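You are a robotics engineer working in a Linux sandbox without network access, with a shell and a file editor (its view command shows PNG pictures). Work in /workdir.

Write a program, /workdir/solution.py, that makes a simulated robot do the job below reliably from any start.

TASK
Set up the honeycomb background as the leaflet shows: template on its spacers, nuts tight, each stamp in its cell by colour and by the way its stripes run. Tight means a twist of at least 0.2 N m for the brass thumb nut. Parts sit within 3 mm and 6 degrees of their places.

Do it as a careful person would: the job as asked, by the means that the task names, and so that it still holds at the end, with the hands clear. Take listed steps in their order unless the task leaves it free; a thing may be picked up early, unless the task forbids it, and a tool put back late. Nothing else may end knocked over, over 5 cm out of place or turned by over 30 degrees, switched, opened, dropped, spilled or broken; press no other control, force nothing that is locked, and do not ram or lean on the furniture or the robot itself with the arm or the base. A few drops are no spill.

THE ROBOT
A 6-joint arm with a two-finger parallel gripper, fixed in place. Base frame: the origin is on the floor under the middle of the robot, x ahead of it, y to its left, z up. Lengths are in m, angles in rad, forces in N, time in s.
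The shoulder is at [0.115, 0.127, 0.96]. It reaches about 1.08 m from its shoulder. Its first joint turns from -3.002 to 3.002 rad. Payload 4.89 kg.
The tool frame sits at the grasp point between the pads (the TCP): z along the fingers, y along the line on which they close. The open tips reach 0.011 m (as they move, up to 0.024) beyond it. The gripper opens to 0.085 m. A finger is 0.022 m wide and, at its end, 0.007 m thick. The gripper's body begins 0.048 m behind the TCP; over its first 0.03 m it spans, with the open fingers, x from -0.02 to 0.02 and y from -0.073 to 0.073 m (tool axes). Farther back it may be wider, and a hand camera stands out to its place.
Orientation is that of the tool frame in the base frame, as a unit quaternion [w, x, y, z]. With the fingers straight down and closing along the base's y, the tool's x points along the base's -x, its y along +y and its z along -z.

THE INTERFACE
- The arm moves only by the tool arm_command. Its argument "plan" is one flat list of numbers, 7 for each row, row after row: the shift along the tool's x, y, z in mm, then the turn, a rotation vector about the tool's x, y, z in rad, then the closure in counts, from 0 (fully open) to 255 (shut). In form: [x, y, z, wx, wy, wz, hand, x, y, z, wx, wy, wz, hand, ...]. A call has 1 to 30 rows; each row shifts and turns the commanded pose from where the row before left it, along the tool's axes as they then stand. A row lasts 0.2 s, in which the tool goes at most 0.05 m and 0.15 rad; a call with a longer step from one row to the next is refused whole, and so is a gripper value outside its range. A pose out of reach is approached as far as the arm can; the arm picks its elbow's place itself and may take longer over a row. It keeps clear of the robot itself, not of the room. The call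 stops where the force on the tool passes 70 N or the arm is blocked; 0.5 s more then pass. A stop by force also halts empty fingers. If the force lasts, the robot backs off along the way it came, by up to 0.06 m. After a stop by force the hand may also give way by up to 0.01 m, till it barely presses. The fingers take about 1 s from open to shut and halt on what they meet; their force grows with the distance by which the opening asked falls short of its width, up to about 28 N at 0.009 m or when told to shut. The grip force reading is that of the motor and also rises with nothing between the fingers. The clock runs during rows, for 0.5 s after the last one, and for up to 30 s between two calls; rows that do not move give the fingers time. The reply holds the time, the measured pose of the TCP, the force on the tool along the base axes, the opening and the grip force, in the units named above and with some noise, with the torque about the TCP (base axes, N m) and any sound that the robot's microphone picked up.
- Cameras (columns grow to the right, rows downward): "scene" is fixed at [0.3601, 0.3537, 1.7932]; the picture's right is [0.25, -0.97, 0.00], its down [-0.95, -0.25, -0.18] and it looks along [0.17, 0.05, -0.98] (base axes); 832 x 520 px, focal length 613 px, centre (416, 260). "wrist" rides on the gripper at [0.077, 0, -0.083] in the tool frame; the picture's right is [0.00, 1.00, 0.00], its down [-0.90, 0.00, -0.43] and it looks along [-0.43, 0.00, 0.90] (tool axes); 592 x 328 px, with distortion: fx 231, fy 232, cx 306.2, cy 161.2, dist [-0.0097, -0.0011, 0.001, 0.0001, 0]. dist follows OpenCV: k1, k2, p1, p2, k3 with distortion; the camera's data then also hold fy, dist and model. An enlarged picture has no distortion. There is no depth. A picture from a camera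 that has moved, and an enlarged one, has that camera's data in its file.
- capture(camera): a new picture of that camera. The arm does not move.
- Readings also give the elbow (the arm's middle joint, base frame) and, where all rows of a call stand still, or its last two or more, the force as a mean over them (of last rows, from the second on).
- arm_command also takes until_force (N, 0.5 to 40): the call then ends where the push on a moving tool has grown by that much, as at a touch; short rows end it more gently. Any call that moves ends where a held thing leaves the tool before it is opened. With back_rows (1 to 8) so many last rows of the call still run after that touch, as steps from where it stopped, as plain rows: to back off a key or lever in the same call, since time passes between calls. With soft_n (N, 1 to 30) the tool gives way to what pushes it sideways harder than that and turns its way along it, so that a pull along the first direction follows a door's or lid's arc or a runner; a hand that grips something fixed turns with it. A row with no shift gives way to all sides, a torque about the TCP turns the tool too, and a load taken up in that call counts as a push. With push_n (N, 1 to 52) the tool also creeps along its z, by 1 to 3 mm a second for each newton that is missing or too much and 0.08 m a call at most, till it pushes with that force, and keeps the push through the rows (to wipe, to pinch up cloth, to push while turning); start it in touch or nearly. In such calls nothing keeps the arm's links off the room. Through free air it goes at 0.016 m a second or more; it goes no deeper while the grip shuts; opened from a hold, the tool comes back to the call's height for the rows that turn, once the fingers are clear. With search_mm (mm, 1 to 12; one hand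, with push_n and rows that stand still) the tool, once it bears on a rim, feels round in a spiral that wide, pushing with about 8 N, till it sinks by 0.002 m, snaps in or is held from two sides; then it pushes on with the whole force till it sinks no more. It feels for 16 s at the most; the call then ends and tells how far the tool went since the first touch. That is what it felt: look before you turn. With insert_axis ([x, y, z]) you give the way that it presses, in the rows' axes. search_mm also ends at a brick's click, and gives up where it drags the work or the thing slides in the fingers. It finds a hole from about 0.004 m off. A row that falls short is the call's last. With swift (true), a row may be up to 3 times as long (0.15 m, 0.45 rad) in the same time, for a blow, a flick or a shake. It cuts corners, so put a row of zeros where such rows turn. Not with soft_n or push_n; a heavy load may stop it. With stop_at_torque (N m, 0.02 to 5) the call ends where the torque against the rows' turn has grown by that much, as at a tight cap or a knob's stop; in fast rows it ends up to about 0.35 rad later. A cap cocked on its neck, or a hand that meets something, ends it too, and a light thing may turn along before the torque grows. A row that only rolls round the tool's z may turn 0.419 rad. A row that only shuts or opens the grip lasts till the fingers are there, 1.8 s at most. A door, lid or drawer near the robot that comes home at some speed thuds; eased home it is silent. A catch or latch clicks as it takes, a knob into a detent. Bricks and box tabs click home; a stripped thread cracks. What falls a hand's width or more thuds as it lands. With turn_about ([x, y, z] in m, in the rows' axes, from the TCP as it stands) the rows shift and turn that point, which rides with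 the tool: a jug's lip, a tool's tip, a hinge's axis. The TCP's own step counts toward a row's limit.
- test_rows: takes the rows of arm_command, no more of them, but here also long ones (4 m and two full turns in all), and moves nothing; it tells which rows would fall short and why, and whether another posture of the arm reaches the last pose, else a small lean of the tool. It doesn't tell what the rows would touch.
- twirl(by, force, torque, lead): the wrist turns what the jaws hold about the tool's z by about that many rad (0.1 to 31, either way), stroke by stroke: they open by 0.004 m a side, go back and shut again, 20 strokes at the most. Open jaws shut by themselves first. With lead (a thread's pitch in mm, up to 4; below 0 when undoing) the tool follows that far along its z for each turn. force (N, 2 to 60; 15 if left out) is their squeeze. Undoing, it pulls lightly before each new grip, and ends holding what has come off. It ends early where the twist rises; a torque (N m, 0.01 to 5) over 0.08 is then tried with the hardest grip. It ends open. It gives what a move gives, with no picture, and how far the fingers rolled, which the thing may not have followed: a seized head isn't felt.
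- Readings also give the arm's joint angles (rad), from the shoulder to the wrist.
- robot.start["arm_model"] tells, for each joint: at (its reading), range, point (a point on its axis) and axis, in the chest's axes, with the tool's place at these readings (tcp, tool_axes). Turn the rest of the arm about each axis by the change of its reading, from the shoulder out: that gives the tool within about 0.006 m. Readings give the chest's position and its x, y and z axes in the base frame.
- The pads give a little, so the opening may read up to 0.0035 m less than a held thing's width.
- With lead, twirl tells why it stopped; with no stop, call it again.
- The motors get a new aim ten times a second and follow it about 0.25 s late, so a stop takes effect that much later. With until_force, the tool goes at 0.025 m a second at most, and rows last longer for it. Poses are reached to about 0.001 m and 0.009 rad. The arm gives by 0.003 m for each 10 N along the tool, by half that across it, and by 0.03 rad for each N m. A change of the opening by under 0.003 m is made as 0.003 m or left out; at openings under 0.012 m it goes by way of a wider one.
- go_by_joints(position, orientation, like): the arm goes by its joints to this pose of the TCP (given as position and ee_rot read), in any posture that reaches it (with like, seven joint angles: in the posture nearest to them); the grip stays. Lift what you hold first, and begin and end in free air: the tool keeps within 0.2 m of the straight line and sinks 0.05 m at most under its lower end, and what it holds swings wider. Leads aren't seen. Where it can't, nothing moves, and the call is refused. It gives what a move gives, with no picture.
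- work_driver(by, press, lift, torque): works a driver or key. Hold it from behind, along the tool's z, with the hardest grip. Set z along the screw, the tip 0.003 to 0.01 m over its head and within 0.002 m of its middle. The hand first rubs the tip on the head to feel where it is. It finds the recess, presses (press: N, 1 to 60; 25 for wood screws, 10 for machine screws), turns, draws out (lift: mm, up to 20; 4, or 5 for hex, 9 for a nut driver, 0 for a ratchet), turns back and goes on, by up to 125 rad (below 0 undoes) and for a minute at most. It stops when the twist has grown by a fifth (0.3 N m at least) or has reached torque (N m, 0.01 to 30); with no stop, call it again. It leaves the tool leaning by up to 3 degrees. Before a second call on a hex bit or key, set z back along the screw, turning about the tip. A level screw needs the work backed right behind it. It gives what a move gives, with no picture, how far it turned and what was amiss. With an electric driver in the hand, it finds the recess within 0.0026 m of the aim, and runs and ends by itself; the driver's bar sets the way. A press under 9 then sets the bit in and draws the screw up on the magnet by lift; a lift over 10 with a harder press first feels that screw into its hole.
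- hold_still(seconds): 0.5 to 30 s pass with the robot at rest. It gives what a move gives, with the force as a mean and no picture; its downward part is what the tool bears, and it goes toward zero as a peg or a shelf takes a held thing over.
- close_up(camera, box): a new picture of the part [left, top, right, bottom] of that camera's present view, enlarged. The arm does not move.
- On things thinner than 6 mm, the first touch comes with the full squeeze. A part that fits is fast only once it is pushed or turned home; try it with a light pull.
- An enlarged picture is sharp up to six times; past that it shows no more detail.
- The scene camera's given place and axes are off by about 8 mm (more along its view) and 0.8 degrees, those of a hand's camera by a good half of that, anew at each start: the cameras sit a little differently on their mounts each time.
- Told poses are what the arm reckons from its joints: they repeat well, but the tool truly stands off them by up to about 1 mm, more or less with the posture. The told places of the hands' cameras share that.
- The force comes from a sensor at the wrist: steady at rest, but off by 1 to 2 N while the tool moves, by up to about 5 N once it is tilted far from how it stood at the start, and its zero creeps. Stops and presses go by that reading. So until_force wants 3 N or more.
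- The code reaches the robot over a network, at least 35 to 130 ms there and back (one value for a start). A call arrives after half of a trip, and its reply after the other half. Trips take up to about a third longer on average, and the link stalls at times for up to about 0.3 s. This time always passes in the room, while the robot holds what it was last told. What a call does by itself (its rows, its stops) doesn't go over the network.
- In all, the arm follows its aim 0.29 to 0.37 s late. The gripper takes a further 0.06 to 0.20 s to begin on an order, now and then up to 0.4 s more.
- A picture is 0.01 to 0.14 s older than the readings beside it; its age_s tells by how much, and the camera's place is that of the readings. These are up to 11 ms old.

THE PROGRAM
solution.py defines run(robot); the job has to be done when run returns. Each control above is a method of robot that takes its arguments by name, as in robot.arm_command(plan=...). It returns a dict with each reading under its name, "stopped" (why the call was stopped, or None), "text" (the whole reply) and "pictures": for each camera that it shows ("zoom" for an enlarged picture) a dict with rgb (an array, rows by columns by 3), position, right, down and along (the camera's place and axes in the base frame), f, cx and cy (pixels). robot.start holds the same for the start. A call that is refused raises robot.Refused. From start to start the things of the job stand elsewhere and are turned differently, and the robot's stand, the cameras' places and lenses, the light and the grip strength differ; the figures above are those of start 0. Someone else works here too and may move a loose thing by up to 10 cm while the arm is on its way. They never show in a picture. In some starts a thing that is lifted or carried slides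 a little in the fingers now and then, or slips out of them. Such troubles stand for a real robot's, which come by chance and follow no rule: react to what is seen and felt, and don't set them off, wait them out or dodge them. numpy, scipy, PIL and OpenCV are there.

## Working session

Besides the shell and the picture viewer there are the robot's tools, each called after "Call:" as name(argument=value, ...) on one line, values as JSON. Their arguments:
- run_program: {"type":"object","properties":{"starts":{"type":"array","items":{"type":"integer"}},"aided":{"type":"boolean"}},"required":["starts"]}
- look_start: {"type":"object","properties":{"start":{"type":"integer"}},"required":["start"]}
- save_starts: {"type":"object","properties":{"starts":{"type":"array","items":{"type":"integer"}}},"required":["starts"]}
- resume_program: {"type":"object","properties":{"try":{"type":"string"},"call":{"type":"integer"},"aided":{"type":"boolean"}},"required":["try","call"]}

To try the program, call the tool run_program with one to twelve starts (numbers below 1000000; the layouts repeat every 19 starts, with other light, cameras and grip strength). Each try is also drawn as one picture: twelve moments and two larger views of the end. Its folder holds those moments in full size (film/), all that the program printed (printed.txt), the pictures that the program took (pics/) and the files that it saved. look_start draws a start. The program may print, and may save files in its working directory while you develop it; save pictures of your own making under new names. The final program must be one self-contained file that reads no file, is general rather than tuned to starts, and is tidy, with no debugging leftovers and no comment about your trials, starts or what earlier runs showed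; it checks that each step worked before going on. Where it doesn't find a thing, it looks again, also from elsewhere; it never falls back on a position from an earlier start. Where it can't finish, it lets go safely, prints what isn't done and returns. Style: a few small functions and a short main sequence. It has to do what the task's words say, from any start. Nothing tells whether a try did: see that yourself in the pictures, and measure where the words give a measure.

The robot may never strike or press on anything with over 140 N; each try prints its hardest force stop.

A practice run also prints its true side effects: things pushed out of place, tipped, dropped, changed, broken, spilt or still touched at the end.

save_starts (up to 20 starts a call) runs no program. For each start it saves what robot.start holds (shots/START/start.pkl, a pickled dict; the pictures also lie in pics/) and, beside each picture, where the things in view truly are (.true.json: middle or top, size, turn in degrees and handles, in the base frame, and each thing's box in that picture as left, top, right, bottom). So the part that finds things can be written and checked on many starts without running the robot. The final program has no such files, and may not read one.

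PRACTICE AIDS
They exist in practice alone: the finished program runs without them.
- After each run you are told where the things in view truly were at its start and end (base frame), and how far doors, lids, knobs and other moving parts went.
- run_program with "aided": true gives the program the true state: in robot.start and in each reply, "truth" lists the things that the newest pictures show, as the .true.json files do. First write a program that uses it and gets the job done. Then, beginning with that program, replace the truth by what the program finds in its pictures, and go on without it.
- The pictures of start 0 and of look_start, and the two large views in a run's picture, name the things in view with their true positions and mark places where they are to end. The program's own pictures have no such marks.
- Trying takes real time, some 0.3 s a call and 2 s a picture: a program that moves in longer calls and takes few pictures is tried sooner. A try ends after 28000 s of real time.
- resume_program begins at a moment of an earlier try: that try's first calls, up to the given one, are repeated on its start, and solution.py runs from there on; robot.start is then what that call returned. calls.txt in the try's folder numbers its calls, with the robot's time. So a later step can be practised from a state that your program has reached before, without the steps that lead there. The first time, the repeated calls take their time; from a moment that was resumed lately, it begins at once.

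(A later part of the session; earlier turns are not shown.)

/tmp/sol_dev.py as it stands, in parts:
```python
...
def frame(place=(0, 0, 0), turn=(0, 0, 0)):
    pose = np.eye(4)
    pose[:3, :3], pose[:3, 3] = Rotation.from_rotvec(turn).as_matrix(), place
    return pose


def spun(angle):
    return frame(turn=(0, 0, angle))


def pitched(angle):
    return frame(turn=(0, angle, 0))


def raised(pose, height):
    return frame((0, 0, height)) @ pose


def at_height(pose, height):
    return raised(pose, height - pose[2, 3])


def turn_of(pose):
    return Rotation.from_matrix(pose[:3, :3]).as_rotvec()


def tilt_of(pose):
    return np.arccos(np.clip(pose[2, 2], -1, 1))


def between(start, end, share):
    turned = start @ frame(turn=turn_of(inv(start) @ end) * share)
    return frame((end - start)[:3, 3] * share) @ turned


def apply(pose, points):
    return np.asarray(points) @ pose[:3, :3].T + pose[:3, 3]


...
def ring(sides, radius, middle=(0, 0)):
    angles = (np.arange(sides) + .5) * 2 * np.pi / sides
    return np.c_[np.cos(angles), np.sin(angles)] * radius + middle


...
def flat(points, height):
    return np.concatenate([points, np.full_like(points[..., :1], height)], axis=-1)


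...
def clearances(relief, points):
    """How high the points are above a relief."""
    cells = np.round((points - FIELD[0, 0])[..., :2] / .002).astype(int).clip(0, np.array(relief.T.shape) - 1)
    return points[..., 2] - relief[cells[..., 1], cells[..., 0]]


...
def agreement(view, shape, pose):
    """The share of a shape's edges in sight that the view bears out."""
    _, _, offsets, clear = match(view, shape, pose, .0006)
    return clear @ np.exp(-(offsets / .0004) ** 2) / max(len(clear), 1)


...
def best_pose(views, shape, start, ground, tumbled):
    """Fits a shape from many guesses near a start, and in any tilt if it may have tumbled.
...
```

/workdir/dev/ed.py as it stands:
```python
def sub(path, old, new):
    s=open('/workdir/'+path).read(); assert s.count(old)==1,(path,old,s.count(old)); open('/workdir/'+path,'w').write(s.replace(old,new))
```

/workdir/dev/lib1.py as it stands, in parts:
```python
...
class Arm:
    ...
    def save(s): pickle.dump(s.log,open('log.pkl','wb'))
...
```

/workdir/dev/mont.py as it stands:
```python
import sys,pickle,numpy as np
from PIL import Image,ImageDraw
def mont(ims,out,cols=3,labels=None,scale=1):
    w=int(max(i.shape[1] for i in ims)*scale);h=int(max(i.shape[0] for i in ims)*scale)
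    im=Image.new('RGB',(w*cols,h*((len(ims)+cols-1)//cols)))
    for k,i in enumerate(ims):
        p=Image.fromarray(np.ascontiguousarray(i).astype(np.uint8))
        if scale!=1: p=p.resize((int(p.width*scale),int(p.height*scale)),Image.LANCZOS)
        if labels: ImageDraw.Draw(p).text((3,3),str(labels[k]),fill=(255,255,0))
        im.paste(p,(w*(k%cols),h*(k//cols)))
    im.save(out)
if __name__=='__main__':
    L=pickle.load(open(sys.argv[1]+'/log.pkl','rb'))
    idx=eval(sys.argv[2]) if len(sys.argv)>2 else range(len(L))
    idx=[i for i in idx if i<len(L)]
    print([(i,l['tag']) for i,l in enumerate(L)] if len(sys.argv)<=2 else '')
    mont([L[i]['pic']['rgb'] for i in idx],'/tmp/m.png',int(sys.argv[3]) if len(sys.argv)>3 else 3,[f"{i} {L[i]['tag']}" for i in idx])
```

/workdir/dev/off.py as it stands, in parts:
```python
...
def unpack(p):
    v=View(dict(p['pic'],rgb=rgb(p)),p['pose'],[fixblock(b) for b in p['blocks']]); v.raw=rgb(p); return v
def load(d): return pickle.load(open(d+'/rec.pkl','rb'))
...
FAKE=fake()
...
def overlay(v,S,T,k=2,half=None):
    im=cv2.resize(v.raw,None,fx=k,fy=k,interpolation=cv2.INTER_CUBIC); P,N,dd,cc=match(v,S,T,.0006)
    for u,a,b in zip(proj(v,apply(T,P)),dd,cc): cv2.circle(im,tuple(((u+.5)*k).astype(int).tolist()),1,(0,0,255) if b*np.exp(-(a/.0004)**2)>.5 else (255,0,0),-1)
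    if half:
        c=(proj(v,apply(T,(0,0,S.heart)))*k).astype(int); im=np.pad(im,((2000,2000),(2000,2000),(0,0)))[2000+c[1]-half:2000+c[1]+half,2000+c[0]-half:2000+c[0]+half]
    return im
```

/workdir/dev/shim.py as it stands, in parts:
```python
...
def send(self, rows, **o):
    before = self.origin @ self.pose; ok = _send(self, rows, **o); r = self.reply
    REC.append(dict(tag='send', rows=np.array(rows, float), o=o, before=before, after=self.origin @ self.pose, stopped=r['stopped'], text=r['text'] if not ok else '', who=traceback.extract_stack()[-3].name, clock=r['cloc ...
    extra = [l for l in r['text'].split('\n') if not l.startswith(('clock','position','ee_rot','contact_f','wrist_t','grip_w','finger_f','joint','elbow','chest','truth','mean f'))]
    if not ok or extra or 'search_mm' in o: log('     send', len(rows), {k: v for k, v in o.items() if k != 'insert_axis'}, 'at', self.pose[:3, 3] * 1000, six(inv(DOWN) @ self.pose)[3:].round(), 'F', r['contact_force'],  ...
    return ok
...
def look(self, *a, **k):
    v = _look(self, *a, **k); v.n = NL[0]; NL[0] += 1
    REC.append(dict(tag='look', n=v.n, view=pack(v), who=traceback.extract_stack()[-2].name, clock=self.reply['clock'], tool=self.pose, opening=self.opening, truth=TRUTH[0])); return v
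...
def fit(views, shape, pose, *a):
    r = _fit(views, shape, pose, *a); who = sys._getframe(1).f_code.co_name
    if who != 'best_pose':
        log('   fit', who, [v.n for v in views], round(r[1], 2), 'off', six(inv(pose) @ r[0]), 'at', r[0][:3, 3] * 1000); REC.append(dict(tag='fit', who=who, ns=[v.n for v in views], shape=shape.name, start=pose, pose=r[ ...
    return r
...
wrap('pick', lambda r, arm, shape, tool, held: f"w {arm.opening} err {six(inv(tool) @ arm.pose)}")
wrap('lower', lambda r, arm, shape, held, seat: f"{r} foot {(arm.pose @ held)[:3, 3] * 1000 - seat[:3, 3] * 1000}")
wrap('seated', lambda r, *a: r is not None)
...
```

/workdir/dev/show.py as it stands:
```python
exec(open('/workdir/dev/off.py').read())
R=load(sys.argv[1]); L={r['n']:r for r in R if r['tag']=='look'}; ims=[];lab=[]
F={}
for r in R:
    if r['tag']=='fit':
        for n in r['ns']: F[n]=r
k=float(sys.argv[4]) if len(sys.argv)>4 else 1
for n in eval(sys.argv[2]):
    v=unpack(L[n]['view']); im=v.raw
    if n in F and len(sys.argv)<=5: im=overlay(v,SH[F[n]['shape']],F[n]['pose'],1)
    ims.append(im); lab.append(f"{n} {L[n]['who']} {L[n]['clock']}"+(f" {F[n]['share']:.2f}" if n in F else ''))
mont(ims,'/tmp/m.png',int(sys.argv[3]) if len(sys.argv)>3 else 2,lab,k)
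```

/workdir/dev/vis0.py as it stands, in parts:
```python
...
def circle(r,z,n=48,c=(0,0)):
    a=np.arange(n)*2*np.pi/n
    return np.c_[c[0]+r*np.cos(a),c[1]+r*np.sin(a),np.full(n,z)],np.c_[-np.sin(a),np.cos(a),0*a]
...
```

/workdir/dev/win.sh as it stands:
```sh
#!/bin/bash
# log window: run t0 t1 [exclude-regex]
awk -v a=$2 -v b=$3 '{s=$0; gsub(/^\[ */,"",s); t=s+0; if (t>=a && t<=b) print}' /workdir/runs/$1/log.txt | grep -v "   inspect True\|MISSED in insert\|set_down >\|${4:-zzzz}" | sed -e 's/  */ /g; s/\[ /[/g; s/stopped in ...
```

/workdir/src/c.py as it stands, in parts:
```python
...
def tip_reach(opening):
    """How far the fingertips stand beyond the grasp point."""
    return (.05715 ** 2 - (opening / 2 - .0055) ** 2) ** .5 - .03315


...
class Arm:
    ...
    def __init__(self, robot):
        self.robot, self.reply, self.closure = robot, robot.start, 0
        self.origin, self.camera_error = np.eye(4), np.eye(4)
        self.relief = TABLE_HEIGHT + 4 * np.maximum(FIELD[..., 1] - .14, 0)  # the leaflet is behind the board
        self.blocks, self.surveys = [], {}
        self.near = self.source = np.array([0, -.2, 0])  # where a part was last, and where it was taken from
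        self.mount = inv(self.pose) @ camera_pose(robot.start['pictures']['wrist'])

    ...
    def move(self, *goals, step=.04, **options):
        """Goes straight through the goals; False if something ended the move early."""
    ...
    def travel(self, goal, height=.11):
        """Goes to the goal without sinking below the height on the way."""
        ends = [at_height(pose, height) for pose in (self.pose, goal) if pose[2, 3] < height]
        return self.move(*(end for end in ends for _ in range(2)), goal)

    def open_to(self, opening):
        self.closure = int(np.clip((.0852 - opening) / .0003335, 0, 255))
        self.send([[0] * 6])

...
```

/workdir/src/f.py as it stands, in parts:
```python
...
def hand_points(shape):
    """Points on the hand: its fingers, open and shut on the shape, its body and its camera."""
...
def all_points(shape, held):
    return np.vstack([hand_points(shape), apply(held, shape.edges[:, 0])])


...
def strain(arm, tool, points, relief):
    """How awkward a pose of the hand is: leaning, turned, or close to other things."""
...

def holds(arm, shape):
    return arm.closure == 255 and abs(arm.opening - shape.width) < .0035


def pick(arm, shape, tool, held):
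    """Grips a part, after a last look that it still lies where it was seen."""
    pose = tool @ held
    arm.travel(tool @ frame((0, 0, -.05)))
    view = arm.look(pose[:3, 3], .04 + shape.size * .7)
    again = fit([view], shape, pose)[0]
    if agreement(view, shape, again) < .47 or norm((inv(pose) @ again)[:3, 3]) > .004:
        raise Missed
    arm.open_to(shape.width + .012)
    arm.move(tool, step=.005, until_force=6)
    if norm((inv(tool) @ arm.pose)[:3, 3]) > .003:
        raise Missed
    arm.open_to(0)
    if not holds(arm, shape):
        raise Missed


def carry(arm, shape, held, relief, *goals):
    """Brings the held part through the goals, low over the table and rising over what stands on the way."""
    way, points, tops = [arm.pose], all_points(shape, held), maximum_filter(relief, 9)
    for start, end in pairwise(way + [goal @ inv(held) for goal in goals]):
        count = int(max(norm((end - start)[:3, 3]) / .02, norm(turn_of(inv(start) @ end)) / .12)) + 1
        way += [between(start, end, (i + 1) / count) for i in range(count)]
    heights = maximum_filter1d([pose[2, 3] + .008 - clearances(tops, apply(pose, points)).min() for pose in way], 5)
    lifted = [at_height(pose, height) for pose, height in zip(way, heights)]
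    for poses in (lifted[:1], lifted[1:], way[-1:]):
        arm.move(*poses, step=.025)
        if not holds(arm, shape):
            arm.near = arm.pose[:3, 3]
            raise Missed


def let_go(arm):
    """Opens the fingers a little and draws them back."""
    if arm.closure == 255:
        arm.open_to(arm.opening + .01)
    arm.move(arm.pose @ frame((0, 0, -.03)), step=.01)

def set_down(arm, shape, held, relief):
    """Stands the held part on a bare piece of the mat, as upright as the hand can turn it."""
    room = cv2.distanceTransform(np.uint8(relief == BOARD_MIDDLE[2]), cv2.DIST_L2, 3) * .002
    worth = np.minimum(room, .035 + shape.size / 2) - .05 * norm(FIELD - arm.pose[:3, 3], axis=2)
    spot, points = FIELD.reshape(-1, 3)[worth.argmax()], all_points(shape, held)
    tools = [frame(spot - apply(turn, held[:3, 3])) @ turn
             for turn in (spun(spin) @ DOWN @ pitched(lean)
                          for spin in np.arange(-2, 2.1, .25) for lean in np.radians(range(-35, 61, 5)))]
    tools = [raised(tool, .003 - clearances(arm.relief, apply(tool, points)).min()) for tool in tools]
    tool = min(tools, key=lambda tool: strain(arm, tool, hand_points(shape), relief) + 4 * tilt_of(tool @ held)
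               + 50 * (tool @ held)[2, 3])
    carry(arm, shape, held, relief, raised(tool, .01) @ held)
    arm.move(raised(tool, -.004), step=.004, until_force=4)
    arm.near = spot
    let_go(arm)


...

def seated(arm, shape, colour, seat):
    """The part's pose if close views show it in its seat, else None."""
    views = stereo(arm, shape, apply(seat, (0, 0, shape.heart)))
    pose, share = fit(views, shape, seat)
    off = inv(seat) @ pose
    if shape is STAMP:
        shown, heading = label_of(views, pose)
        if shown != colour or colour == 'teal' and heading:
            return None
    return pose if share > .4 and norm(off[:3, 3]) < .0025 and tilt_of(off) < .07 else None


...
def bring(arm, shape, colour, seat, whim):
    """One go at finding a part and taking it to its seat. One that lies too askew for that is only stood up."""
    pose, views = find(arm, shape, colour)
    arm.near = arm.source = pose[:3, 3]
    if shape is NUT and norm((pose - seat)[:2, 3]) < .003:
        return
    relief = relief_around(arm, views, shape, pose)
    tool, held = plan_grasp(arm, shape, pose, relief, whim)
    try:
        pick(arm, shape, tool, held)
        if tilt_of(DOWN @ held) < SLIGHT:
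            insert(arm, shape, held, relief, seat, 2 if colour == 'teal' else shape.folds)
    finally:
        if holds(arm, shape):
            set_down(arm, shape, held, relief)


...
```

```bash
cd /workdir; python dev/show.py runs/022_start210 "[64,65,66,72]" 2; cp /tmp/m.png /tmp/m1.png; python dev/show.py runs/022_start211 "[37,38,50,51]" 2; python -c "
from PIL import Image
a,b=Image.open('/tmp/m1.png'),Image.open('/tmp/m.png'); c=Image.new('RGB',(a.width,a.height+b.height)); c.paste(a,(0,0)); c.paste(b,(0,a.height)); c.save('/tmp/m.png')"
```

```text
(no output)
```

View /tmp/m.png

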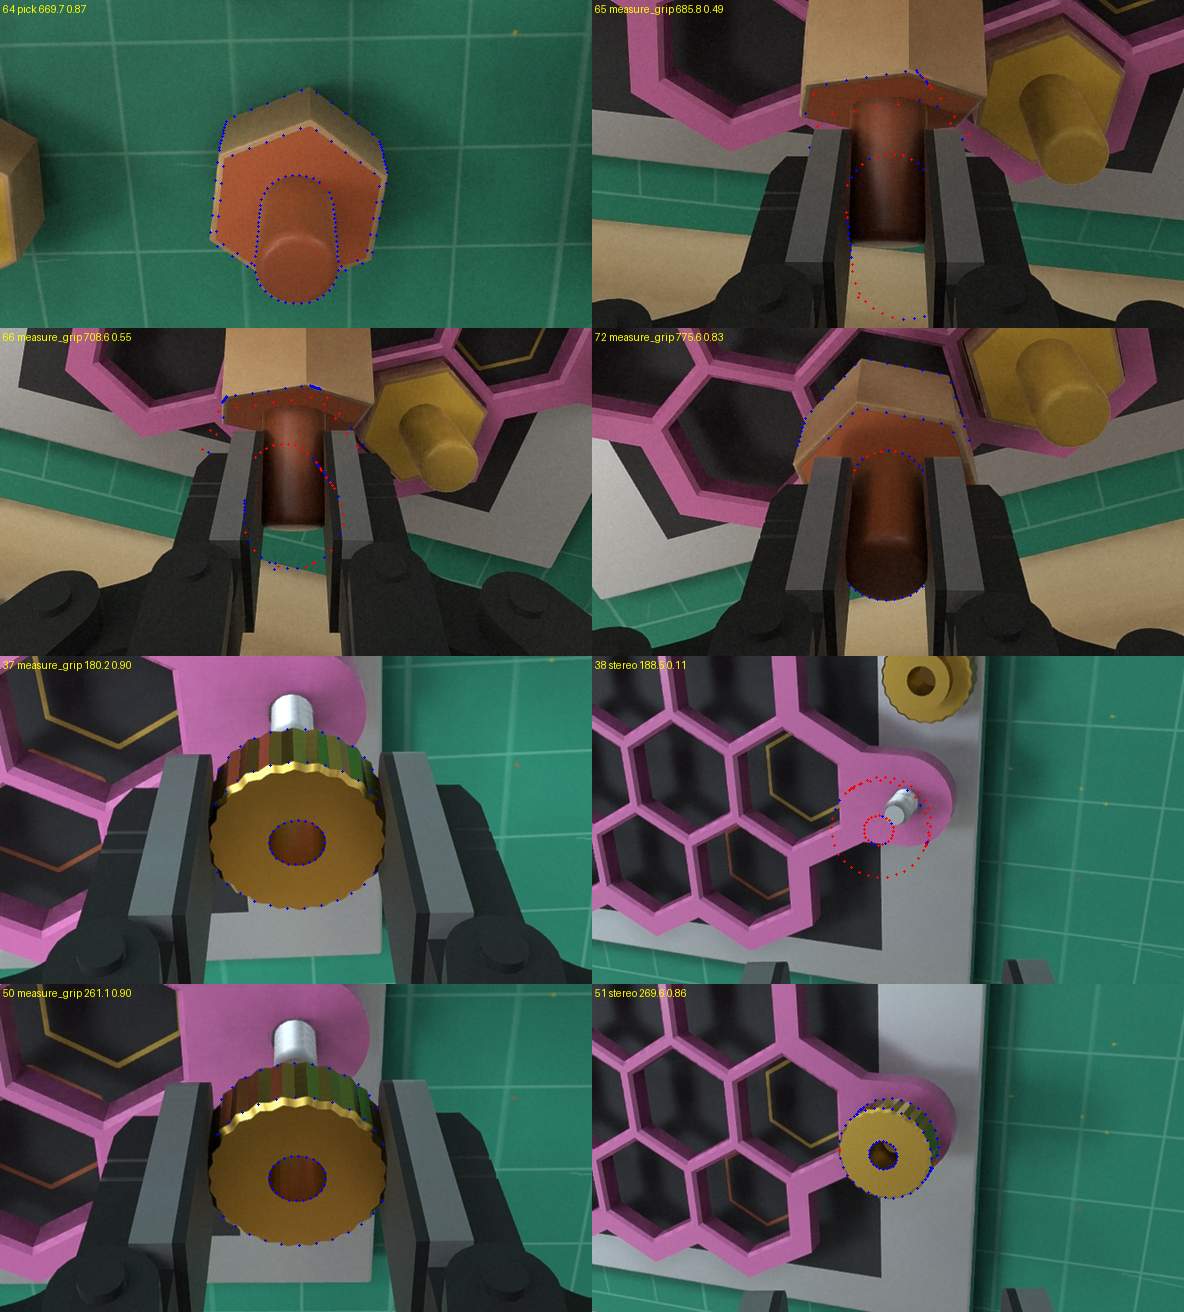

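```bash
cd /workdir; cat > dev/t_carry.py <<'E'
exec(open('/workdir/dev/off.py').read())
# python t_carry.py RUN look_before look_after : truth changes and the path
R=load('runs/'+sys.argv[1]); O=inv(R[-1]['origin']); L={r['n']:r for r in R if r['tag']=='look'}; a,b=int(sys.argv[2]),int(sys.argv[3])
def show(n): 
    print(n,[(t['name'][:9],(apply(O,t['centre'])*1000).round().astype(int).tolist(),t.get('tilt')) for t in L[n]['truth'] if 'board' not in t['name'] and 'platf' not in t['name']])
for n in eval(sys.argv[4]): show(n)
rel=[r for r in R if r['tag']=='relief' and r['ns'][0]<=a][-1]
im=cv2.applyColorMap(np.uint8(np.clip((rel['relief'].astype(int)+25)*3,0,255)),cv2.COLORMAP_JET); im=cv2.resize(im,None,fx=2,fy=2,interpolation=0)
for r in R:
    if r['tag']=='send' and L[a]['clock']<r['clock']<=L[b]['clock']:
        p=O@r['before']; pts=[]
        for row in r['rows']:
            p=p@frame(row[:3]/1000,row[3:]); pts.append(p[:3,3]*1000)
            cv2.circle(im,tuple(((p[:2,3]-FIELD[0,0,:2])*1000).astype(int).tolist()),2,(255,255,255),-1)
        print(r['who'],r['clock'],[tuple(q.round().astype(int).tolist()) for q in pts[::2]],((O@r['after'])[:3,3]*1000).round())
cv2.imwrite('/tmp/m.png',im[::-1])
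E
python dev/t_carry.py 022_start210 64 65 "[61,68,75]"
```

```text
61 [('honeycomb', [0, 1, 15], 0), ('white spa', [100, -1, 6], 0), ('white spa', [-100, 0, 6], 0), ('gold hexa', [190, -10, 15], 0), ('copper he', [190, 61, 15], 0), ('striped h', [258, -120, 15], 0), ('copper he', [276, 2, 15], 0), ('gold hexa', [265, 61, 15], 0), ('gold hexa', [438, -115, 6], 0), ('copper he', [340, -10, 15], 0), ('striped h', [361, 58, 15], 0), ('copper he', [166, -150, 15], 0), ('gold hexa', [-40, 34, 26], 0), ('brass thu', [-100, 0, 27], 0), ('brass thu', [100, 1, 27], 0)]
68 [('honeycomb', [0, 0, 15], 0), ('white spa', [100, -1, 6], 0), ('white spa', [-100, 0, 6], 0), ('gold hexa', [190, -10, 15], 0), ('copper he', [-21, -167, 15], 0), ('striped h', [258, -120, 15], 0), ('copper he', [276, 2, 15], 0), ('gold hexa', [266, 60, 15], 0), ('gold hexa', [438, -115, 6], 0), ('copper he', [340, -10, 15], 0), ('striped h', [361, 58, 15], 0), ('copper he', [166, -150, 15], 0), ('gold hexa', [-40, 34, 26], 0), ('brass thu', [-100, 0, 27], 0), ('brass thu', [99, 0, 27], 0)]
75 [('honeycomb', [0, 0, 15], 0), ('white spa', [100, -1, 6], 0), ('white spa', [-100, 0, 6], 0), ('gold hexa', [190, -10, 15], 0), ('copper he', [1, 34, 26], 0), ('striped h', [258, -120, 15], 0), ('copper he', [276, 2, 15], 0), ('gold hexa', [266, 60, 15], 0), ('gold hexa', [438, -115, 6], 0), ('copper he', [340, -10, 15], 0), ('striped h', [361, 58, 15], 0), ('copper he', [166, -150, 15], 0), ('gold hexa', [-40, 34, 26], 0), ('brass thu', [-100, 0, 27], 0), ('brass thu', [99, 0, 27], 0)]
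pick 671.6 [(190, 59, 93)] [190.  59.  93.]
move 674.8 [(190, 59, 89), (190, 59, 80), (190, 60, 70), (190, 60, 61), (190, 60, 52), (190, 60, 43)] [190.  60.  44.]
pick 676.3 [(190, 60, 44)] [190.  60.  44.]
move 677.9 [(190, 60, 62), (190, 60, 98)] [190.  59.  97.]
move 684.6 [(186, 41, 98), (178, 4, 98), (170, -33, 98), (162, -70, 98), (154, -107, 97), (131, -125, 97), (94, -125, 97), (81, -125, 64), (56, -125, 47), (19, -125, 58), (0, -125, 76), (0, -85, 76), (0, -45, 76), (0, -5, 85), (0, 35, 85)] [-0. 35. 85.]
move 685.8 [(0, 35, 84)] [ 1. 35. 85.]
```

View /tmp/m.png

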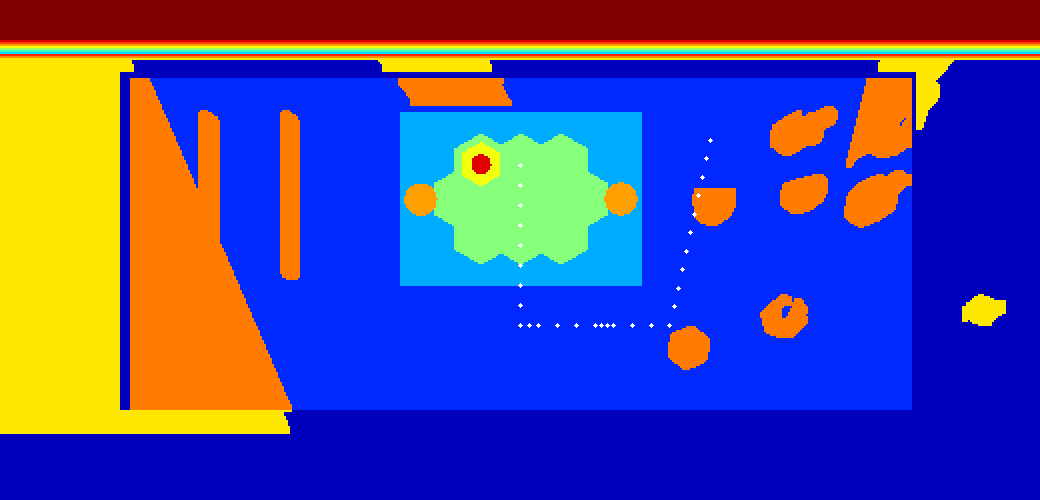

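```bash
cd /workdir; cat > dev/t_grips.py <<'E'
exec(open('/workdir/dev/off.py').read())
import collections
S=collections.defaultdict(list)
for d in sorted(glob.glob(sys.argv[1])):
    if not glob.glob(d+'/rec.pkl'): continue
    R=load(d); L={r['n']:r for r in R if r['tag']=='look'}
    for r in R:
        if r['tag']=='fit' and r['who']=='best' and len(r['ns'])==1:
            tool=L[r['ns'][0]]['tool']; a,b=inv(tool)@r['start'],inv(tool)@r['pose']; sh=(b-a)[:3,3]*1000; tl=np.degrees(tilt_of(inv(a)@b))
            S[r['shape']].append((r['share'],*sh,tl))
            if norm(sh)>3 or tl>3 or r['share']<.65: print(d[5:],r['ns'],r['shape'],round(r['share'],2),sh.round(1),round(tl,1))
for k,v in S.items(): v=np.array(v); print(k,len(v),'median',np.median(v,0),'p5',np.percentile(v,5,0),'p95',np.percentile(v,95,0))
E
python dev/t_grips.py 'runs/02[02]*'; grep -h -B4 -A3 "MISSED in carry" runs/022_start209/log.txt runs/022_start216/log.txt | cut -c1-170
```

```text
020_start190 [158] stamp 0.86 [-0.5  0.1  3. ] 0.1
020_start206 [40] template 0.75 [ 0.4 -0.2  4.1] 1.9
022_start210 [65] stamp 0.49 [ -1.4  -2.4 -22.1] 18.1
022_start210 [66] stamp 0.55 [ 0.6 -1.7 -4.3] 7.7
022_start210 [67] stamp 0.57 [-0.5  2.  -3.5] 3.0
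022_start212 [78] stamp 0.85 [0.1 0.3 4.3] 0.2
022_start212 [92] stamp 0.72 [ 0.1  0.4 -3. ] 3.1
022_start212 [99] stamp 0.88 [-0.8  0.1  4.3] 0.6
022_start222 [78] stamp 0.7 [ 0.9  0.4 -2.9] 2.1
022_start222 [127] stamp 0.73 [ 0.4 -0.3 -3.3] 2.0
022_start226 [97] stamp 0.87 [-1.5 -0.2  3.9] 1.9
spacer 44 median [ 0.81 -0.22 -0.05  0.31  0.49] p5 [ 0.75 -0.99 -0.83 -0.62  0.18] p95 [0.85 0.67 0.46 1.38 0.88]
template 29 median [ 0.75  0.47 -0.13 -0.53  0.46] p5 [ 0.72  0.21 -0.68 -1.23  0.22] p95 [0.8  1.   0.36 1.22 1.  ]
thumb nut 49 median [ 0.89  0.71 -0.15 -0.61  0.48] p5 [ 0.82  0.08 -0.72 -1.68  0.24] p95 [0.91 1.29 0.44 0.17 1.11]
stamp 213 median [ 0.88  0.02 -0.08  0.26  0.52] p5 [ 0.71 -0.85 -0.66 -1.5   0.15] p95 [0.94 0.89 0.49 1.27 1.89]
[ 751.4]   plan_grasp tool [339.9  59.7  43.1] [   2.   -3. -103.] held [ 0.  0. 54.] lean 0
[ 755.7]    fit pick [75] 0.91 off [ 0.1  0.1 -0.3  2.4 -2.5  2.5] at [339.9  59.7 -11.2]
[ 762.0]   pick w 0.0147 err [ 0.2 -0.1 -0.7 -0.2 -4.9  4.4]
[ 765.1]      send 30 {} at [266.8 -11.5  97.8] [   5.   -2. -506.] F [0.2, 0.4, -0.4] w 0.0 stopped in row 8: the held thing left the tool; the commanded pose is  []
[ 765.1]   MISSED in carry line 803 w 0.0
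[ 765.1]   MISSED in insert line 803 w 0.0
[ 771.6]   survey 76 x 0.28 spin 0 0.1@(280,4) 0.3@(265,-80)
[ 776.4]   best_pose [77, 78] 0.82 at [279.8   2.  -10.8] tilt 0.2
--
[  85.3]   plan_grasp tool [-213.2 -181.9   14.4] [ -1.  -3. 812.] held [ 0.  -0.  25.4] lean 0
[  90.7]    fit pick [25] 0.93 off [ 0.1  0.   0.4  2.1  5.8 18.1] at [-213.2 -181.9  -10.6]
[  96.7]   pick w 0.0201 err [ 0.7 -0.  -0.1 -3.8  0.3  8. ]
[ 103.5]      send 30 {} at [  94.2 -124.1   30.8] [  0.   4. -44.] F [-0.2, -0.1, -0.2] w 0.0 stopped in row 23: the held thing left the tool; the commanded pose is []
[ 103.5]   MISSED in carry line 803 w 0.0
[ 103.5]   MISSED in insert line 803 w 0.0
[ 110.9]   survey 26 x 0.14 spin 0 0.4@(24,-123) 1.5@(108,-85) 1.5@(266,-89) 1.6@(389,3)
[ 116.3]   best_pose [27, 28] 0.93 at [  24.7 -123.1  -11.2] tilt 0.2
```

```bash
cd /workdir; cat > /tmp/t.py <<'E'
exec(open('/workdir/dev/off.py').read())
R=load('runs/022_start210'); L={r['n']:r for r in R if r['tag']=='look'}; F={r['ns'][0]:r for r in R if r['tag']=='fit'}
held=inv(L[65]['tool'])@F[65]['start']; ims=[]
for n in (65,66,67):
  v=unpack(L[n]['view']); tool=L[n]['tool']; pads=frame((0,0,.018)); best=[]
  for swing in (0,.35,-.35,.7,-.7,1.05,-1.05):
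    p,s=best_pose([v],STAMP,tool@pads@pitched(swing)@inv(pads)@held,FAKE.relief.clip(max=0),False); h=inv(tool)@p
    print(n,swing,round(s,2),h[:3,3]*1000,round(np.degrees(tilt_of(DOWN@h))), apply(h,(0,0,.04))*1000); best.append((s,p))
  ims.append(overlay(v,STAMP,max(best,key=lambda b:b[0])[1],1))
mont(ims,'/tmp/m.png',2,['']*3,1)
E
OMP_NUM_THREADS=1 python /tmp/t.py
```

```text
65 0 0.5 [ 1.15 -4.02 25.2 ] 23 [ 16.37  -0.37 -11.61]
65 0.35 0.51 [25.23  0.09 48.35] 37 [ 0.94  0.04 16.56]
65 -0.35 0.49 [-11.13  -1.93  48.46] 25 [ 5.78  0.8  12.31]
65 0.7 0.44 [25.13  0.57 48.37] 37 [ 1.03 -0.05 16.45]
65 -0.7 0.54 [-13.64  -0.79  27.83] 43 [13.38  0.06 -1.65]
65 1.05 0.39 [26.58  0.74 48.57] 41 [ 0.32 -0.44 18.42]
65 -1.05 0.51 [-20.66  -0.45  25.37] 59 [13.51  0.08  4.58]
66 0 0.48 [ 0.17  9.94 22.84] 66 [  4.89 -26.35   6.68]
66 0.35 0.48 [24.34  0.66 48.48] 36 [ 0.78  0.1  16.16]
66 -0.35 0.57 [-1.11 -2.05 27.37] 26 [16.05 -0.13 -8.71]
66 0.7 0.47 [24.34  0.73 48.46] 36 [ 0.82  0.17 16.12]
66 -0.7 0.56 [-13.05   6.03  29.37] 42 [13.45  1.13 -0.19]
66 1.05 0.41 [27.76 -0.1  46.45] 51 [-3.24  0.55 21.18]
66 -1.05 0.56 [-22.72  -0.48  13.18] 81 [16.72  1.97  6.97]
67 0 0.51 [26.93  0.51 45.73] 42 [ 0.02  0.45 16.14]
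67 0.35 0.51 [26.95  0.51 45.71] 42 [ 0.04  0.44 16.12]
67 -0.35 0.48 [-18.55  -1.    49.88] 39 [ 6.63  0.98 18.87]
67 0.7 0.51 [26.95  0.51 45.71] 42 [ 0.03  0.44 16.12]
67 -0.7 0.49 [-12.63  -5.63  26.35] 43 [14.4  -0.47 -2.67]
67 1.05 0.51 [26.94  0.51 45.73] 42 [ 0.02  0.45 16.14]
67 -1.05 0.54 [-16.67  -0.08  16.7 ] 64 [19.3   2.57 -0.61]
```

View /tmp/m.png

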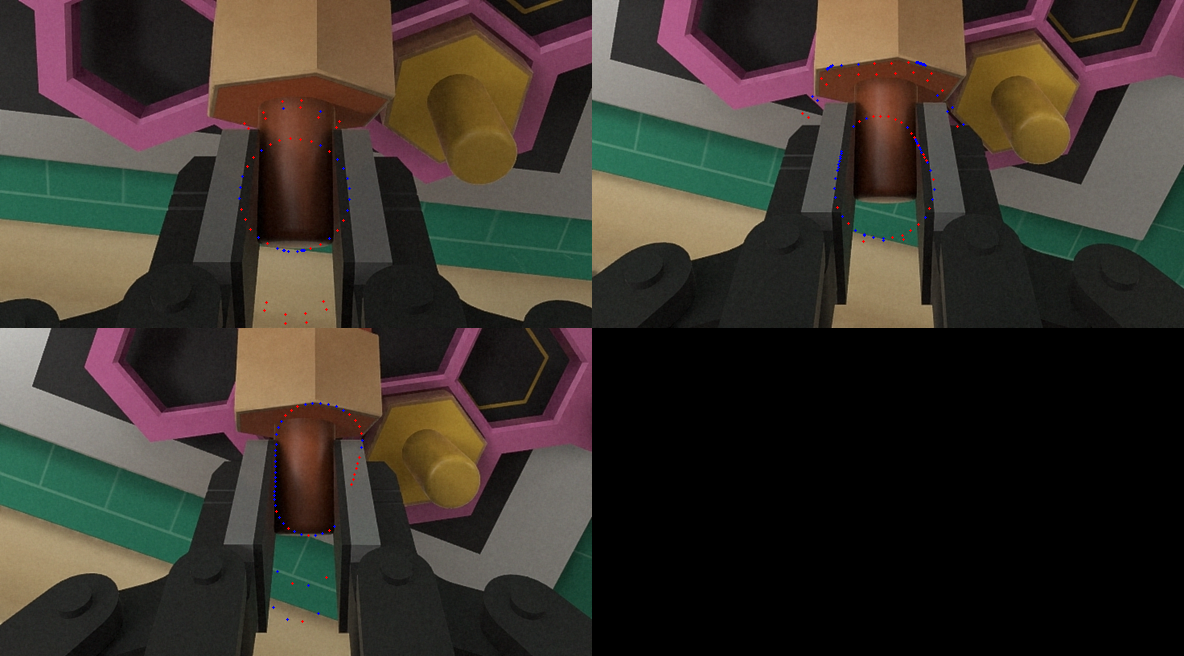

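```bash
cd /workdir; for k in "white spacer" "pink template" "gold thumb" "stamp"; do echo "$k: $(cat runs/022*/log.txt | awk -v k="$k" '/=====/{on=index($0,k)>0} on&&/ lower /{gsub(/[][]/," "); printf "%s ", $NF}' | cut -c1-400)"; done; python - <<'E'
exec(open('dev/ed.py').read())
s=open('src/f.py').read()
a=s.index('def holds('); b=s.index('def seated(')
new='''def holds(arm, shape):
    return arm.closure == 255 and abs(arm.opening - shape.width) < .0035


def pick(arm, shape, tool, held):
    """Grips a part, after a last look that it still lies where it was seen."""
    pose = tool @ held
    arm.travel(tool @ frame((0, 0, -.05)))
    view = arm.look(pose[:3, 3], .04 + shape.size * .7)
    again = fit([view], shape, pose)[0]
    if agreement(view, shape, again) < .47 or norm((inv(pose) @ again)[:3, 3]) > .004:
        raise Missed
    arm.open_to(shape.width + .012)
    arm.move(tool, step=.005, until_force=6)
    if norm((inv(tool) @ arm.pose)[:3, 3]) > .003:
        raise Missed
    arm.open_to(0)
    arm.held = held
    if not holds(arm, shape):
        raise Missed


def carry(arm, shape, relief, *goals):
    """Brings the held part through the goals, low over the table and rising over what stands on the way."""
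    way, points, tops = [arm.pose], all_points(shape, arm.held), maximum_filter(relief, 9)
    for start, end in pairwise(way + [goal @ inv(arm.held) for goal in goals]):
        count = int(max(norm((end - start)[:3, 3]) / .02, norm(turn_of(inv(start) @ end)) / .12)) + 1
        way += [between(start, end, (i + 1) / count) for i in range(count)]
    margin = .015 if shape is STAMP else .01
    heights = maximum_filter1d([pose[2, 3] + margin - clearances(tops, apply(pose, points)).min() for pose in way], 5)
    lifted = [at_height(pose, height) for pose, height in zip(way, heights)]
    for poses in (lifted[:1], lifted[1:], way[-1:]):
        arm.move(*poses, step=.025)
        if not holds(arm, shape):
            arm.near = arm.pose[:3, 3]
            raise Missed


def let_go(arm):
    """Opens the fingers a little and draws them back."""
    if arm.closure == 255:
        arm.open_to(arm.opening + .01)
    arm.move(arm.pose @ frame((0, 0, -.03)), step=.01)


def set_down(arm, shape, relief):
    """Stands the held part on a bare piece of the mat, as upright as the hand can turn it."""
    room = cv2.distanceTransform(np.uint8(relief == BOARD_MIDDLE[2]), cv2.DIST_L2, 3) * .002
    worth = np.minimum(room, .035 + shape.size / 2) - .05 * norm(FIELD - arm.pose[:3, 3], axis=2)
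    spot, points = FIELD.reshape(-1, 3)[worth.argmax()], all_points(shape, arm.held)
    tools = [frame(spot - apply(turn, arm.held[:3, 3])) @ turn
             for turn in (spun(spin) @ DOWN @ pitched(lean)
                          for spin in np.arange(-2, 2.1, .25) for lean in np.radians(range(-35, 61, 5)))]
    tools = [raised(tool, .003 - clearances(arm.relief, apply(tool, points)).min()) for tool in tools]
    tool = min(tools, key=lambda tool: strain(arm, tool, hand_points(shape), relief)
               + 4 * tilt_of(tool @ arm.held) + 50 * (tool @ arm.held)[2, 3])
    carry(arm, shape, relief, raised(tool, .012) @ arm.held)
    arm.move(raised(tool, -.004), step=.004, until_force=4)
    arm.near = spot
    let_go(arm)


def measure_grip(arm, shape):
    """Measures with the hand camera how the part sits in the fingers; it may have slid or swung there."""
    pose, pads, found = arm.pose @ arm.held, arm.pose @ frame((0, 0, tip_reach(shape.width) - shape.depth)), []
    view = arm.look(apply(pose, (0, 0, shape.heart)), .03 + shape.size * .7)
    for swing in (0, .35, -.35, .7, -.7):
        start = pads @ pitched(swing) @ inv(pads) @ pose
        fitted, share = best_pose([view], shape, start, arm.relief.clip(max=0), tumbled=False)
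        slide = norm((fitted @ inv(start) @ pads - pads)[:3, 3])
        found.append((share - 30 * slide * (share < .65), fitted))
        if share >= .65:
            break
    share, pose = max(found, key=lambda entry: entry[0])
    if share < .3:
        raise Missed
    arm.held = inv(arm.pose) @ pose


def upright_in_hand(arm):
    return tilt_of(DOWN @ arm.held) < SLIGHT


def lower(arm, shape, seat):
    """Lowers the part from just above its seat, feeling for the way in. True once it is well in."""
    def height():
        return (arm.pose @ arm.held)[2, 3]

    arm.move(seat @ inv(arm.held), step=.004, until_force=5)
    downward = (-arm.pose[2, :3]).tolist()
    if (shape is NUT or height() > shape.entry - .003) and holds(arm, shape):
        arm.send([[0] * 6] * 2, push_n=6, search_mm=3, insert_axis=downward)
    for _ in range(3):
        if shape is not NUT and seat[2, 3] + .002 < height() < shape.entry - .002 and holds(arm, shape):
            wiggle = [frame(shift) @ arm.pose for shift in flat(ring(10, .0012), 0)]
            arm.move(*wiggle, arm.pose, push_n=5, insert_axis=downward)
    return height() < shape.entry - .003


def insert(arm, shape, relief, seat, folds):
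    """Takes the held part to its seat and lets go of it there; small parts come from the front."""
    seat = min((seat @ spun(2 * np.pi * i / folds) for i in range(folds)),
               key=lambda pose: strain(arm, pose @ inv(arm.held), hand_points(shape), arm.relief))
    above = at_height(seat, shape.entry + .014)
    detour = [frame((x - seat[0, 3], -.125 - seat[1, 3], 0)) @ above
              for x in (np.clip(arm.pose[0, 3], -.15, .15), seat[0, 3]) if shape is not TEMPLATE]
    carry(arm, shape, relief, *detour, above)
    arm.near = seat[:3, 3]
    for _ in range(3):
        measure_grip(arm, shape)
        if not upright_in_hand(arm):
            break
        arm.move(at_height(seat, shape.entry + .006) @ inv(arm.held), step=.005, until_force=6)
        if lower(arm, shape, seat) or not holds(arm, shape):
            return let_go(arm)
        arm.move(raised(arm.pose, .012), step=.005)
    raise Missed


'''
open('src/f.py','w').write(s[:a]+new+s[b:])
sub('src/f.py','''        if tilt_of(DOWN @ held) < SLIGHT:
            insert(arm, shape, held, relief, seat,''','''        if upright_in_hand(arm):
            insert(arm, shape, relief, seat,''')
sub('src/f.py','set_down(arm, shape, held, relief)','set_down(arm, shape, relief)')
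sub('src/c.py','''        self.origin, self.camera_error = np.eye(4), np.eye(4)
''','''        self.origin, self.camera_error = np.eye(4), np.eye(4)
        self.held = np.eye(4)  # the pose of the gripped part in the tool
''')
sub('dev/shim.py','''lambda r, arm, shape, held, seat: f"{r} foot {(arm.pose @ held)[:3, 3]''','''lambda r, arm, shape, seat: f"{r} foot {(arm.pose @ arm.held)[:3, 3]''')
E
dev/win.sh 022_start211 458 640 "survey" 140;  dev/win.sh 022_start222 71 135 "survey" 140
```

```text
white spacer: -0.1 0.2 0.6 0.6 -0.9 0.2 -0.4 -0. 1.2 1.3 -0.4 -0. 0.1 4. -0.4 -0.6 0.3 -0.5 -0.5 0.2 -0.9 0.8 -0.1 0. 
pink template: 0.4 0.6 0.7 0.7 1.4 0.4 1.7 1.4 0.8 0.7 1.8 11.4 
gold thumb: 7.9 7.8 7.9 8.3 9.7 7.9 8.1 8. 7.8 7.9 8.2 7.5 7.8 7.9 7.8 8. 7.7 8. 8. 8.1 7.7 7.9 7.9 7.8 8.2 
stamp: 0.2 2.7 -0.2 -0.4 -0.1 0.5 -0.4 0.5 -0.5 -0. 0.1 37.9 37.7 38.9 -0.2 0.5 -0.4 0.8 -0.3 -0.2 0.3 -0.6 -0.3 0.2 -0.3 -0.1 0.1 0.4 0. -0. 0.3 0.5 0.5 -0.2 -0.3 0.6 2.8 -0.3 -0.3 -0.2 0.7 0. 0.4 -0.5 -0.1 0. 0.2 -0.4 0.3 -0. -0.2 2. 0. 0.8 0.1 0.2 0.8 0.4 -0. -0.4 0.3 -0.3 0.4 -0.3 -0.1 0.7 0. 0.3 -0.3 -0.6 -0.2 2.3 0.4 0.2 1.9 0.2 -0.4 0.2 -0.8 0.5 -0.5 1.4 2. 0.5 2.4 0.4 -0.1 -0.2 -0.4 0. -0.5 2.7 -
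[466.5] bp [56, 57] 0.69 at [-168.8 -87.5 2. ] tilt 90.1
[466.5] pg tool [-168.7 -66.5 16.2] [-1. 613. 4.] held [9. 0. 23.7] lean 55
[479.9] fit pick [58] 0.62 off [1.5 3.7 -1.3 -20.7 2. -100.3] at [-168.5 -88.9 -2. ]
[479.9] MISSED in pick line 781 w 0.0852
[489.8] bp [60, 61] 0.72 at [-168.7 -87.8 2.4] tilt 89.9
[489.8] pg tool [-168.6 -66.8 16.7] [-1. 609. 3.] held [9. 0. 23.7] lean 55
[497.6] fit pick [62] 0.63 off [4.4 0.3 -1.2 -3.6 21.4 -47.6] at [-168.6 -89. -2.1]
[497.6] MISSED in pick line 781 w 0.0852
[507.3] bp [64, 65] 0.71 at [-168.8 -87.7 2.2] tilt 89.8
[507.3] pg tool [-168.6 -64.4 14.9] [-2. 782. 5.] held [7.6 0. 25.4] lean 45
[516.3] fit pick [66] 0.79 off [1.2 0.4 1.1 -1.7 24.6 -21.5] at [-168.5 -86.5 3.4]
[522.4] pick w 0.0272 err [-0.1 0.4 -0.1 -4.2 1.4 -1.4]
[533.4] set_down near [-172. -88. 0.]
[542.9] bp [68, 69] 0.73 at [-171.6 -87.5 -11. ] tilt 0.4
[542.9] pg tool [-171.5 -87.7 17.4] [-6. -5. 725.] held [-0. 0. 28.4] lean 0
[547.8] fit pick [70] 0.82 off [0.1 0.3 0.2 9.3 6.4 -45.7] at [-171.9 -87.6 -10.8]
[554.1] pick w 0.0272 err [-0.5 -0.4 -0.5 3.4 1.9 2.2]
[562.9] bp [71] 0.88 at [99.9 -1.5 43.9] tilt 1.0 off [0.3 1.2 0.6 -2.9 -16.6 14.8]
[566.3] send 6 {'until_force': 5} at [99.6 0.6 54. ] [14. 2. -53.] F [-0.1, 0.4, 0.2] w 0.0272 row 5: 
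[566.3] lower True foot [-0.1 -0.6 8.1]
[573.1] fit seated [72, 73] 0.73 off [-0.3 -0. -0.8 5.6 11. 6.9] at [99.7 -0. 25.2]
[573.1] seated True
[579.2] twirl {'by': 20, 'torque': 0.35, 'lead': 1.25} None [-0.5, 0.0, 0.3] [0.0, -0.06, 0.0] [0.6047, 0.3929, 0.8076] 0.0405 ['fingers rol
[71.1] fit seated [17, 18] 0.65 off [-0.1 -0.1 -0. 18.8 6.3 58.1] at [-100.1 -0.1 -0. ]
[71.1] seated True
[71.1] install > ===== white spacer [100. 0. 0.]
[80.7] bp [20, 21] 0.89 at [-336. -217.5 -10.1] tilt 90.7
[80.7] pg tool [-335.7 -229.7 8.9] [-4. -362. -23.] held [-4.7 -0. 22.1] lean 70
[86.0] fit pick [22] 0.85 off [0.2 -0.1 0. 4.6 -10.8 15.6] at [-336. -217.6 -10.3]
[92.5] pick w 0.0182 err [-0.4 0.4 0.2 1.1 -2.9 1.8]
[101.2] send 5 {'until_force': 4} at [-319.2 -165.4 11.2] [-911. 761. 1568.] F [-1.1, 1.1, -2.5] w 0.0182 row 5: 
[104.0] set_down near [-336. -162. 0.]
[115.6] bp [24, 25] 0.97 at [-334.6 -162. -10.8] tilt 0.6
[115.6] pg tool [-334.6 -162.2 14.5] [-0. -10. -16.] held [0. 0. 25.3] lean 0
[120.2] fit pick [26] 0.96 off [0.2 0. 0.2 -2.3 2.1 29.3] at [-334.6 -162.2 -10.7]
[126.7] MISSED in pick line 788 w 0.0
```

```bash
cd /workdir; dev/win.sh 022_start222 126 150 "zzz" 140; grep -A14 "===== pink" runs/022_start226/log.txt | sed 's/  */ /g' | cut -c1-170; cat > /tmp/t.py <<'E'
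exec(open('/workdir/dev/off.py').read())
R=load('runs/022_start226'); O=inv(R[-1]['origin'])
for r in R:
    if r['tag']=='send' and r['o'].get('push_n')==5: print(r['clock'],r['o'],(O@r['before'])[:3,3]*1000,(O@r['after'])[:3,3]*1000,r['stopped'])
E
python /tmp/t.py
```

```text
[126.7] MISSED in pick line 788 w 0.0
[134.2] survey 27 x -0.38 spin 0 0.5@(-354,-71) 2.4@(-128,-73) 2.6@(-119,-92) 3.1@(-128,-6)
[139.3] bp [28, 29] 0.96 at [-353.6 -72.1 -11.1] tilt 0.4
[139.3] pg tool [-353.5 -72.3 14.4] [-2. -7. -57.] held [0. -0. 25.5] lean 0
[143.8] fit pick [30] 0.97 off [0.2 0.2 0.2 -3.5 4.9 -27.7] at [-353.6 -72.4 -10.9]
[ 141.3] install > ===== pink template [ 0. 0. 10.]
[ 146.7] survey 34 x -0.38 spin 0 0.4@(-271,-2)
[ 151.9] best_pose [35, 36] 0.53 at [-265. -0.3 -2.1] tilt 0.7
[ 151.9] inspect True
[ 151.9] plan_grasp tool [-265.1 -0.6 18.8] [ 1. -11. -0.] held [ 0. 0. 20.9] lean 0
[ 184.4] fit pick [37] 0.75 off [-0.1 0.3 0.4 2.6 0.1 -0.2] at [-265. -0.7 -1.7]
[ 190.7] pick w 0.0065 err [-0.5 0.5 0.6 0.4 3.3 -2. ]
[ 197.0] best_pose [38] 0.75 at [-0.4 -1.8 43.5] tilt 0.4 off [ 0.1 1.9 0.7 -5.5 -2.7 3.9]
[ 200.7] send 8 {'until_force': 5} at [ 0.3 1.9 45.6] [-8. 8. 8.] F [0.6, -0.1, 0.1] w 0.0059 stopped in row 6: the force on the tool changed by as much as was aske []
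[ 209.9] lower True foot [ 0.7 -0.4 11.4]
[ 217.0] fit seated [39, 40] 0.68 off [-0.1 -0.6 1. 2.7 2.8 2.9] at [-0.1 -0.6 11. ]
[ 217.0] seated True
[ 217.0] install > ===== gold thumb nut [-100. 0. 18.]
[ 221.7] survey 41 x -0.28 spin 0 0.5@(-224,-219) 0.9@(-100,-207) 3.4@(-88,-219)
[ 226.9] best_pose [42, 43] 0.79 at [-223. -212.7 -14. ] tilt 47.1
131.2 {'push_n': 5, 'insert_axis': [0.008069878951816297, 0.015193772093418892, 0.9998520022199674]} [99.84  0.42 42.51] [100.41   0.14  36.41] None
134.3 {'push_n': 5, 'insert_axis': [0.008069878951816297, 0.015193772093418892, 0.9998520022199674]} [100.41   0.14  36.41] [100.55  -0.29  24.71] None
203.7 {'push_n': 5, 'insert_axis': [-0.006312570300897799, -0.00042430719841162775, 0.9999799855095093]} [ 0.28  1.87 45.61] [ 0.28  1.87 42.91] None
206.8 {'push_n': 5, 'insert_axis': [-0.006312570300897799, -0.00042430719841162775, 0.9999799855095093]} [ 0.28  1.87 42.91] [ 0.85  2.01 41.71] None
209.9 {'push_n': 5, 'insert_axis': [-0.006312570300897799, -0.00042430719841162775, 0.9999799855095093]} [ 0.85  2.01 41.71] [ 0.85  1.72 41.61] None
840.9 {'push_n': 5, 'insert_axis': [-0.032517871437579504, -0.0012852044584400792, 0.9994703278670507]} [-59.96   1.04  53.81] [-59.96   0.89  53.81] None
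844.0 {'push_n': 5, 'insert_axis': [-0.032517871437579504, -0.0012852044584400792, 0.9994703278670507]} [-59.96   0.89  53.81] [-60.03   0.82  53.61] None
847.0 {'push_n': 5, 'insert_axis': [-0.032517871437579504, -0.0012852044584400792, 0.9994703278670507]} [-60.03   0.82  53.61] [-60.17   0.68  53.51] None
```

```bash
cd /workdir; cat > dev/t_marg.py <<'E'
exec(open('/workdir/dev/off.py').read())
import collections
S=collections.defaultdict(list)
for d in sorted(glob.glob(sys.argv[1])):
    if not glob.glob(d+'/rec.pkl'): continue
    R=load(d)
    for r in R:
        if r['tag']=='fit' and len(r['ns'])==2: S[r['who'],r['shape']].append((round(float(r['share']),2),d.split('start')[1],r['ns'][0]))
for k,v in S.items():
    v=sorted(x for x in v if x[0]>.36); print(k,len(v),v[:7],'median',v[len(v)//2][0])
E
python dev/t_marg.py 'runs/02[02]*'; grep -h calibrate runs/022*/log.txt | awk '{print $NF}' | xargs; python dev/show.py runs/022_start226 "[35,36]" 2
```

```text
('best', 'spacer') 80 [(0.39, '191', 24), (0.69, '203', 22), (0.69, '212', 22), (0.7, '213', 21), (0.71, '201', 19), (0.73, '203', 25), (0.76, '211', 13)] median 0.91
('seated', 'spacer') 48 [(0.47, '212', 33), (0.59, '194', 18), (0.59, '204', 19), (0.59, '213', 18), (0.61, '198', 16), (0.61, '199', 20), (0.61, '226', 25)] median 0.69
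('best', 'template') 31 [(0.53, '226', 35), (0.54, '191', 40), (0.56, '214', 26), (0.6, '199', 30), (0.65, '198', 34), (0.66, '212', 36), (0.67, '191', 33)] median 0.74
('seated', 'template') 52 [(0.41, '214', 50), (0.54, '191', 51), (0.56, '214', 30), (0.58, '191', 44), (0.62, '208', 32), (0.63, '199', 34), (0.63, '213', 32)] median 0.72
('best', 'thumb nut') 80 [(0.47, '191', 157), (0.5, '191', 101), (0.53, '191', 153), (0.56, '191', 80), (0.56, '191', 87), (0.57, '191', 94), (0.57, '191', 105)] median 0.79
('seated', 'thumb nut') 94 [(0.63, '198', 45), (0.68, '190', 58), (0.68, '206', 62), (0.69, '199', 43), (0.71, '213', 41), (0.71, '220', 50), (0.72, '213', 39)] median 0.82
('best', 'stamp') 327 [(0.38, '203', 159), (0.38, '203', 192), (0.39, '203', 149), (0.39, '203', 156), (0.39, '203', 169), (0.4, '203', 183), (0.41, '203', 186)] median 0.73
('seated', 'stamp') 211 [(0.47, '199', 64), (0.49, '214', 59), (0.51, '191', 197), (0.51, '220', 73), (0.54, '209', 63), (0.54, '214', 94), (0.55, '191', 187)] median 0.65
0.99 0.98 0.99 0.99 0.98 0.96 0.99 0.98 0.99 0.99 0.98 0.98
```

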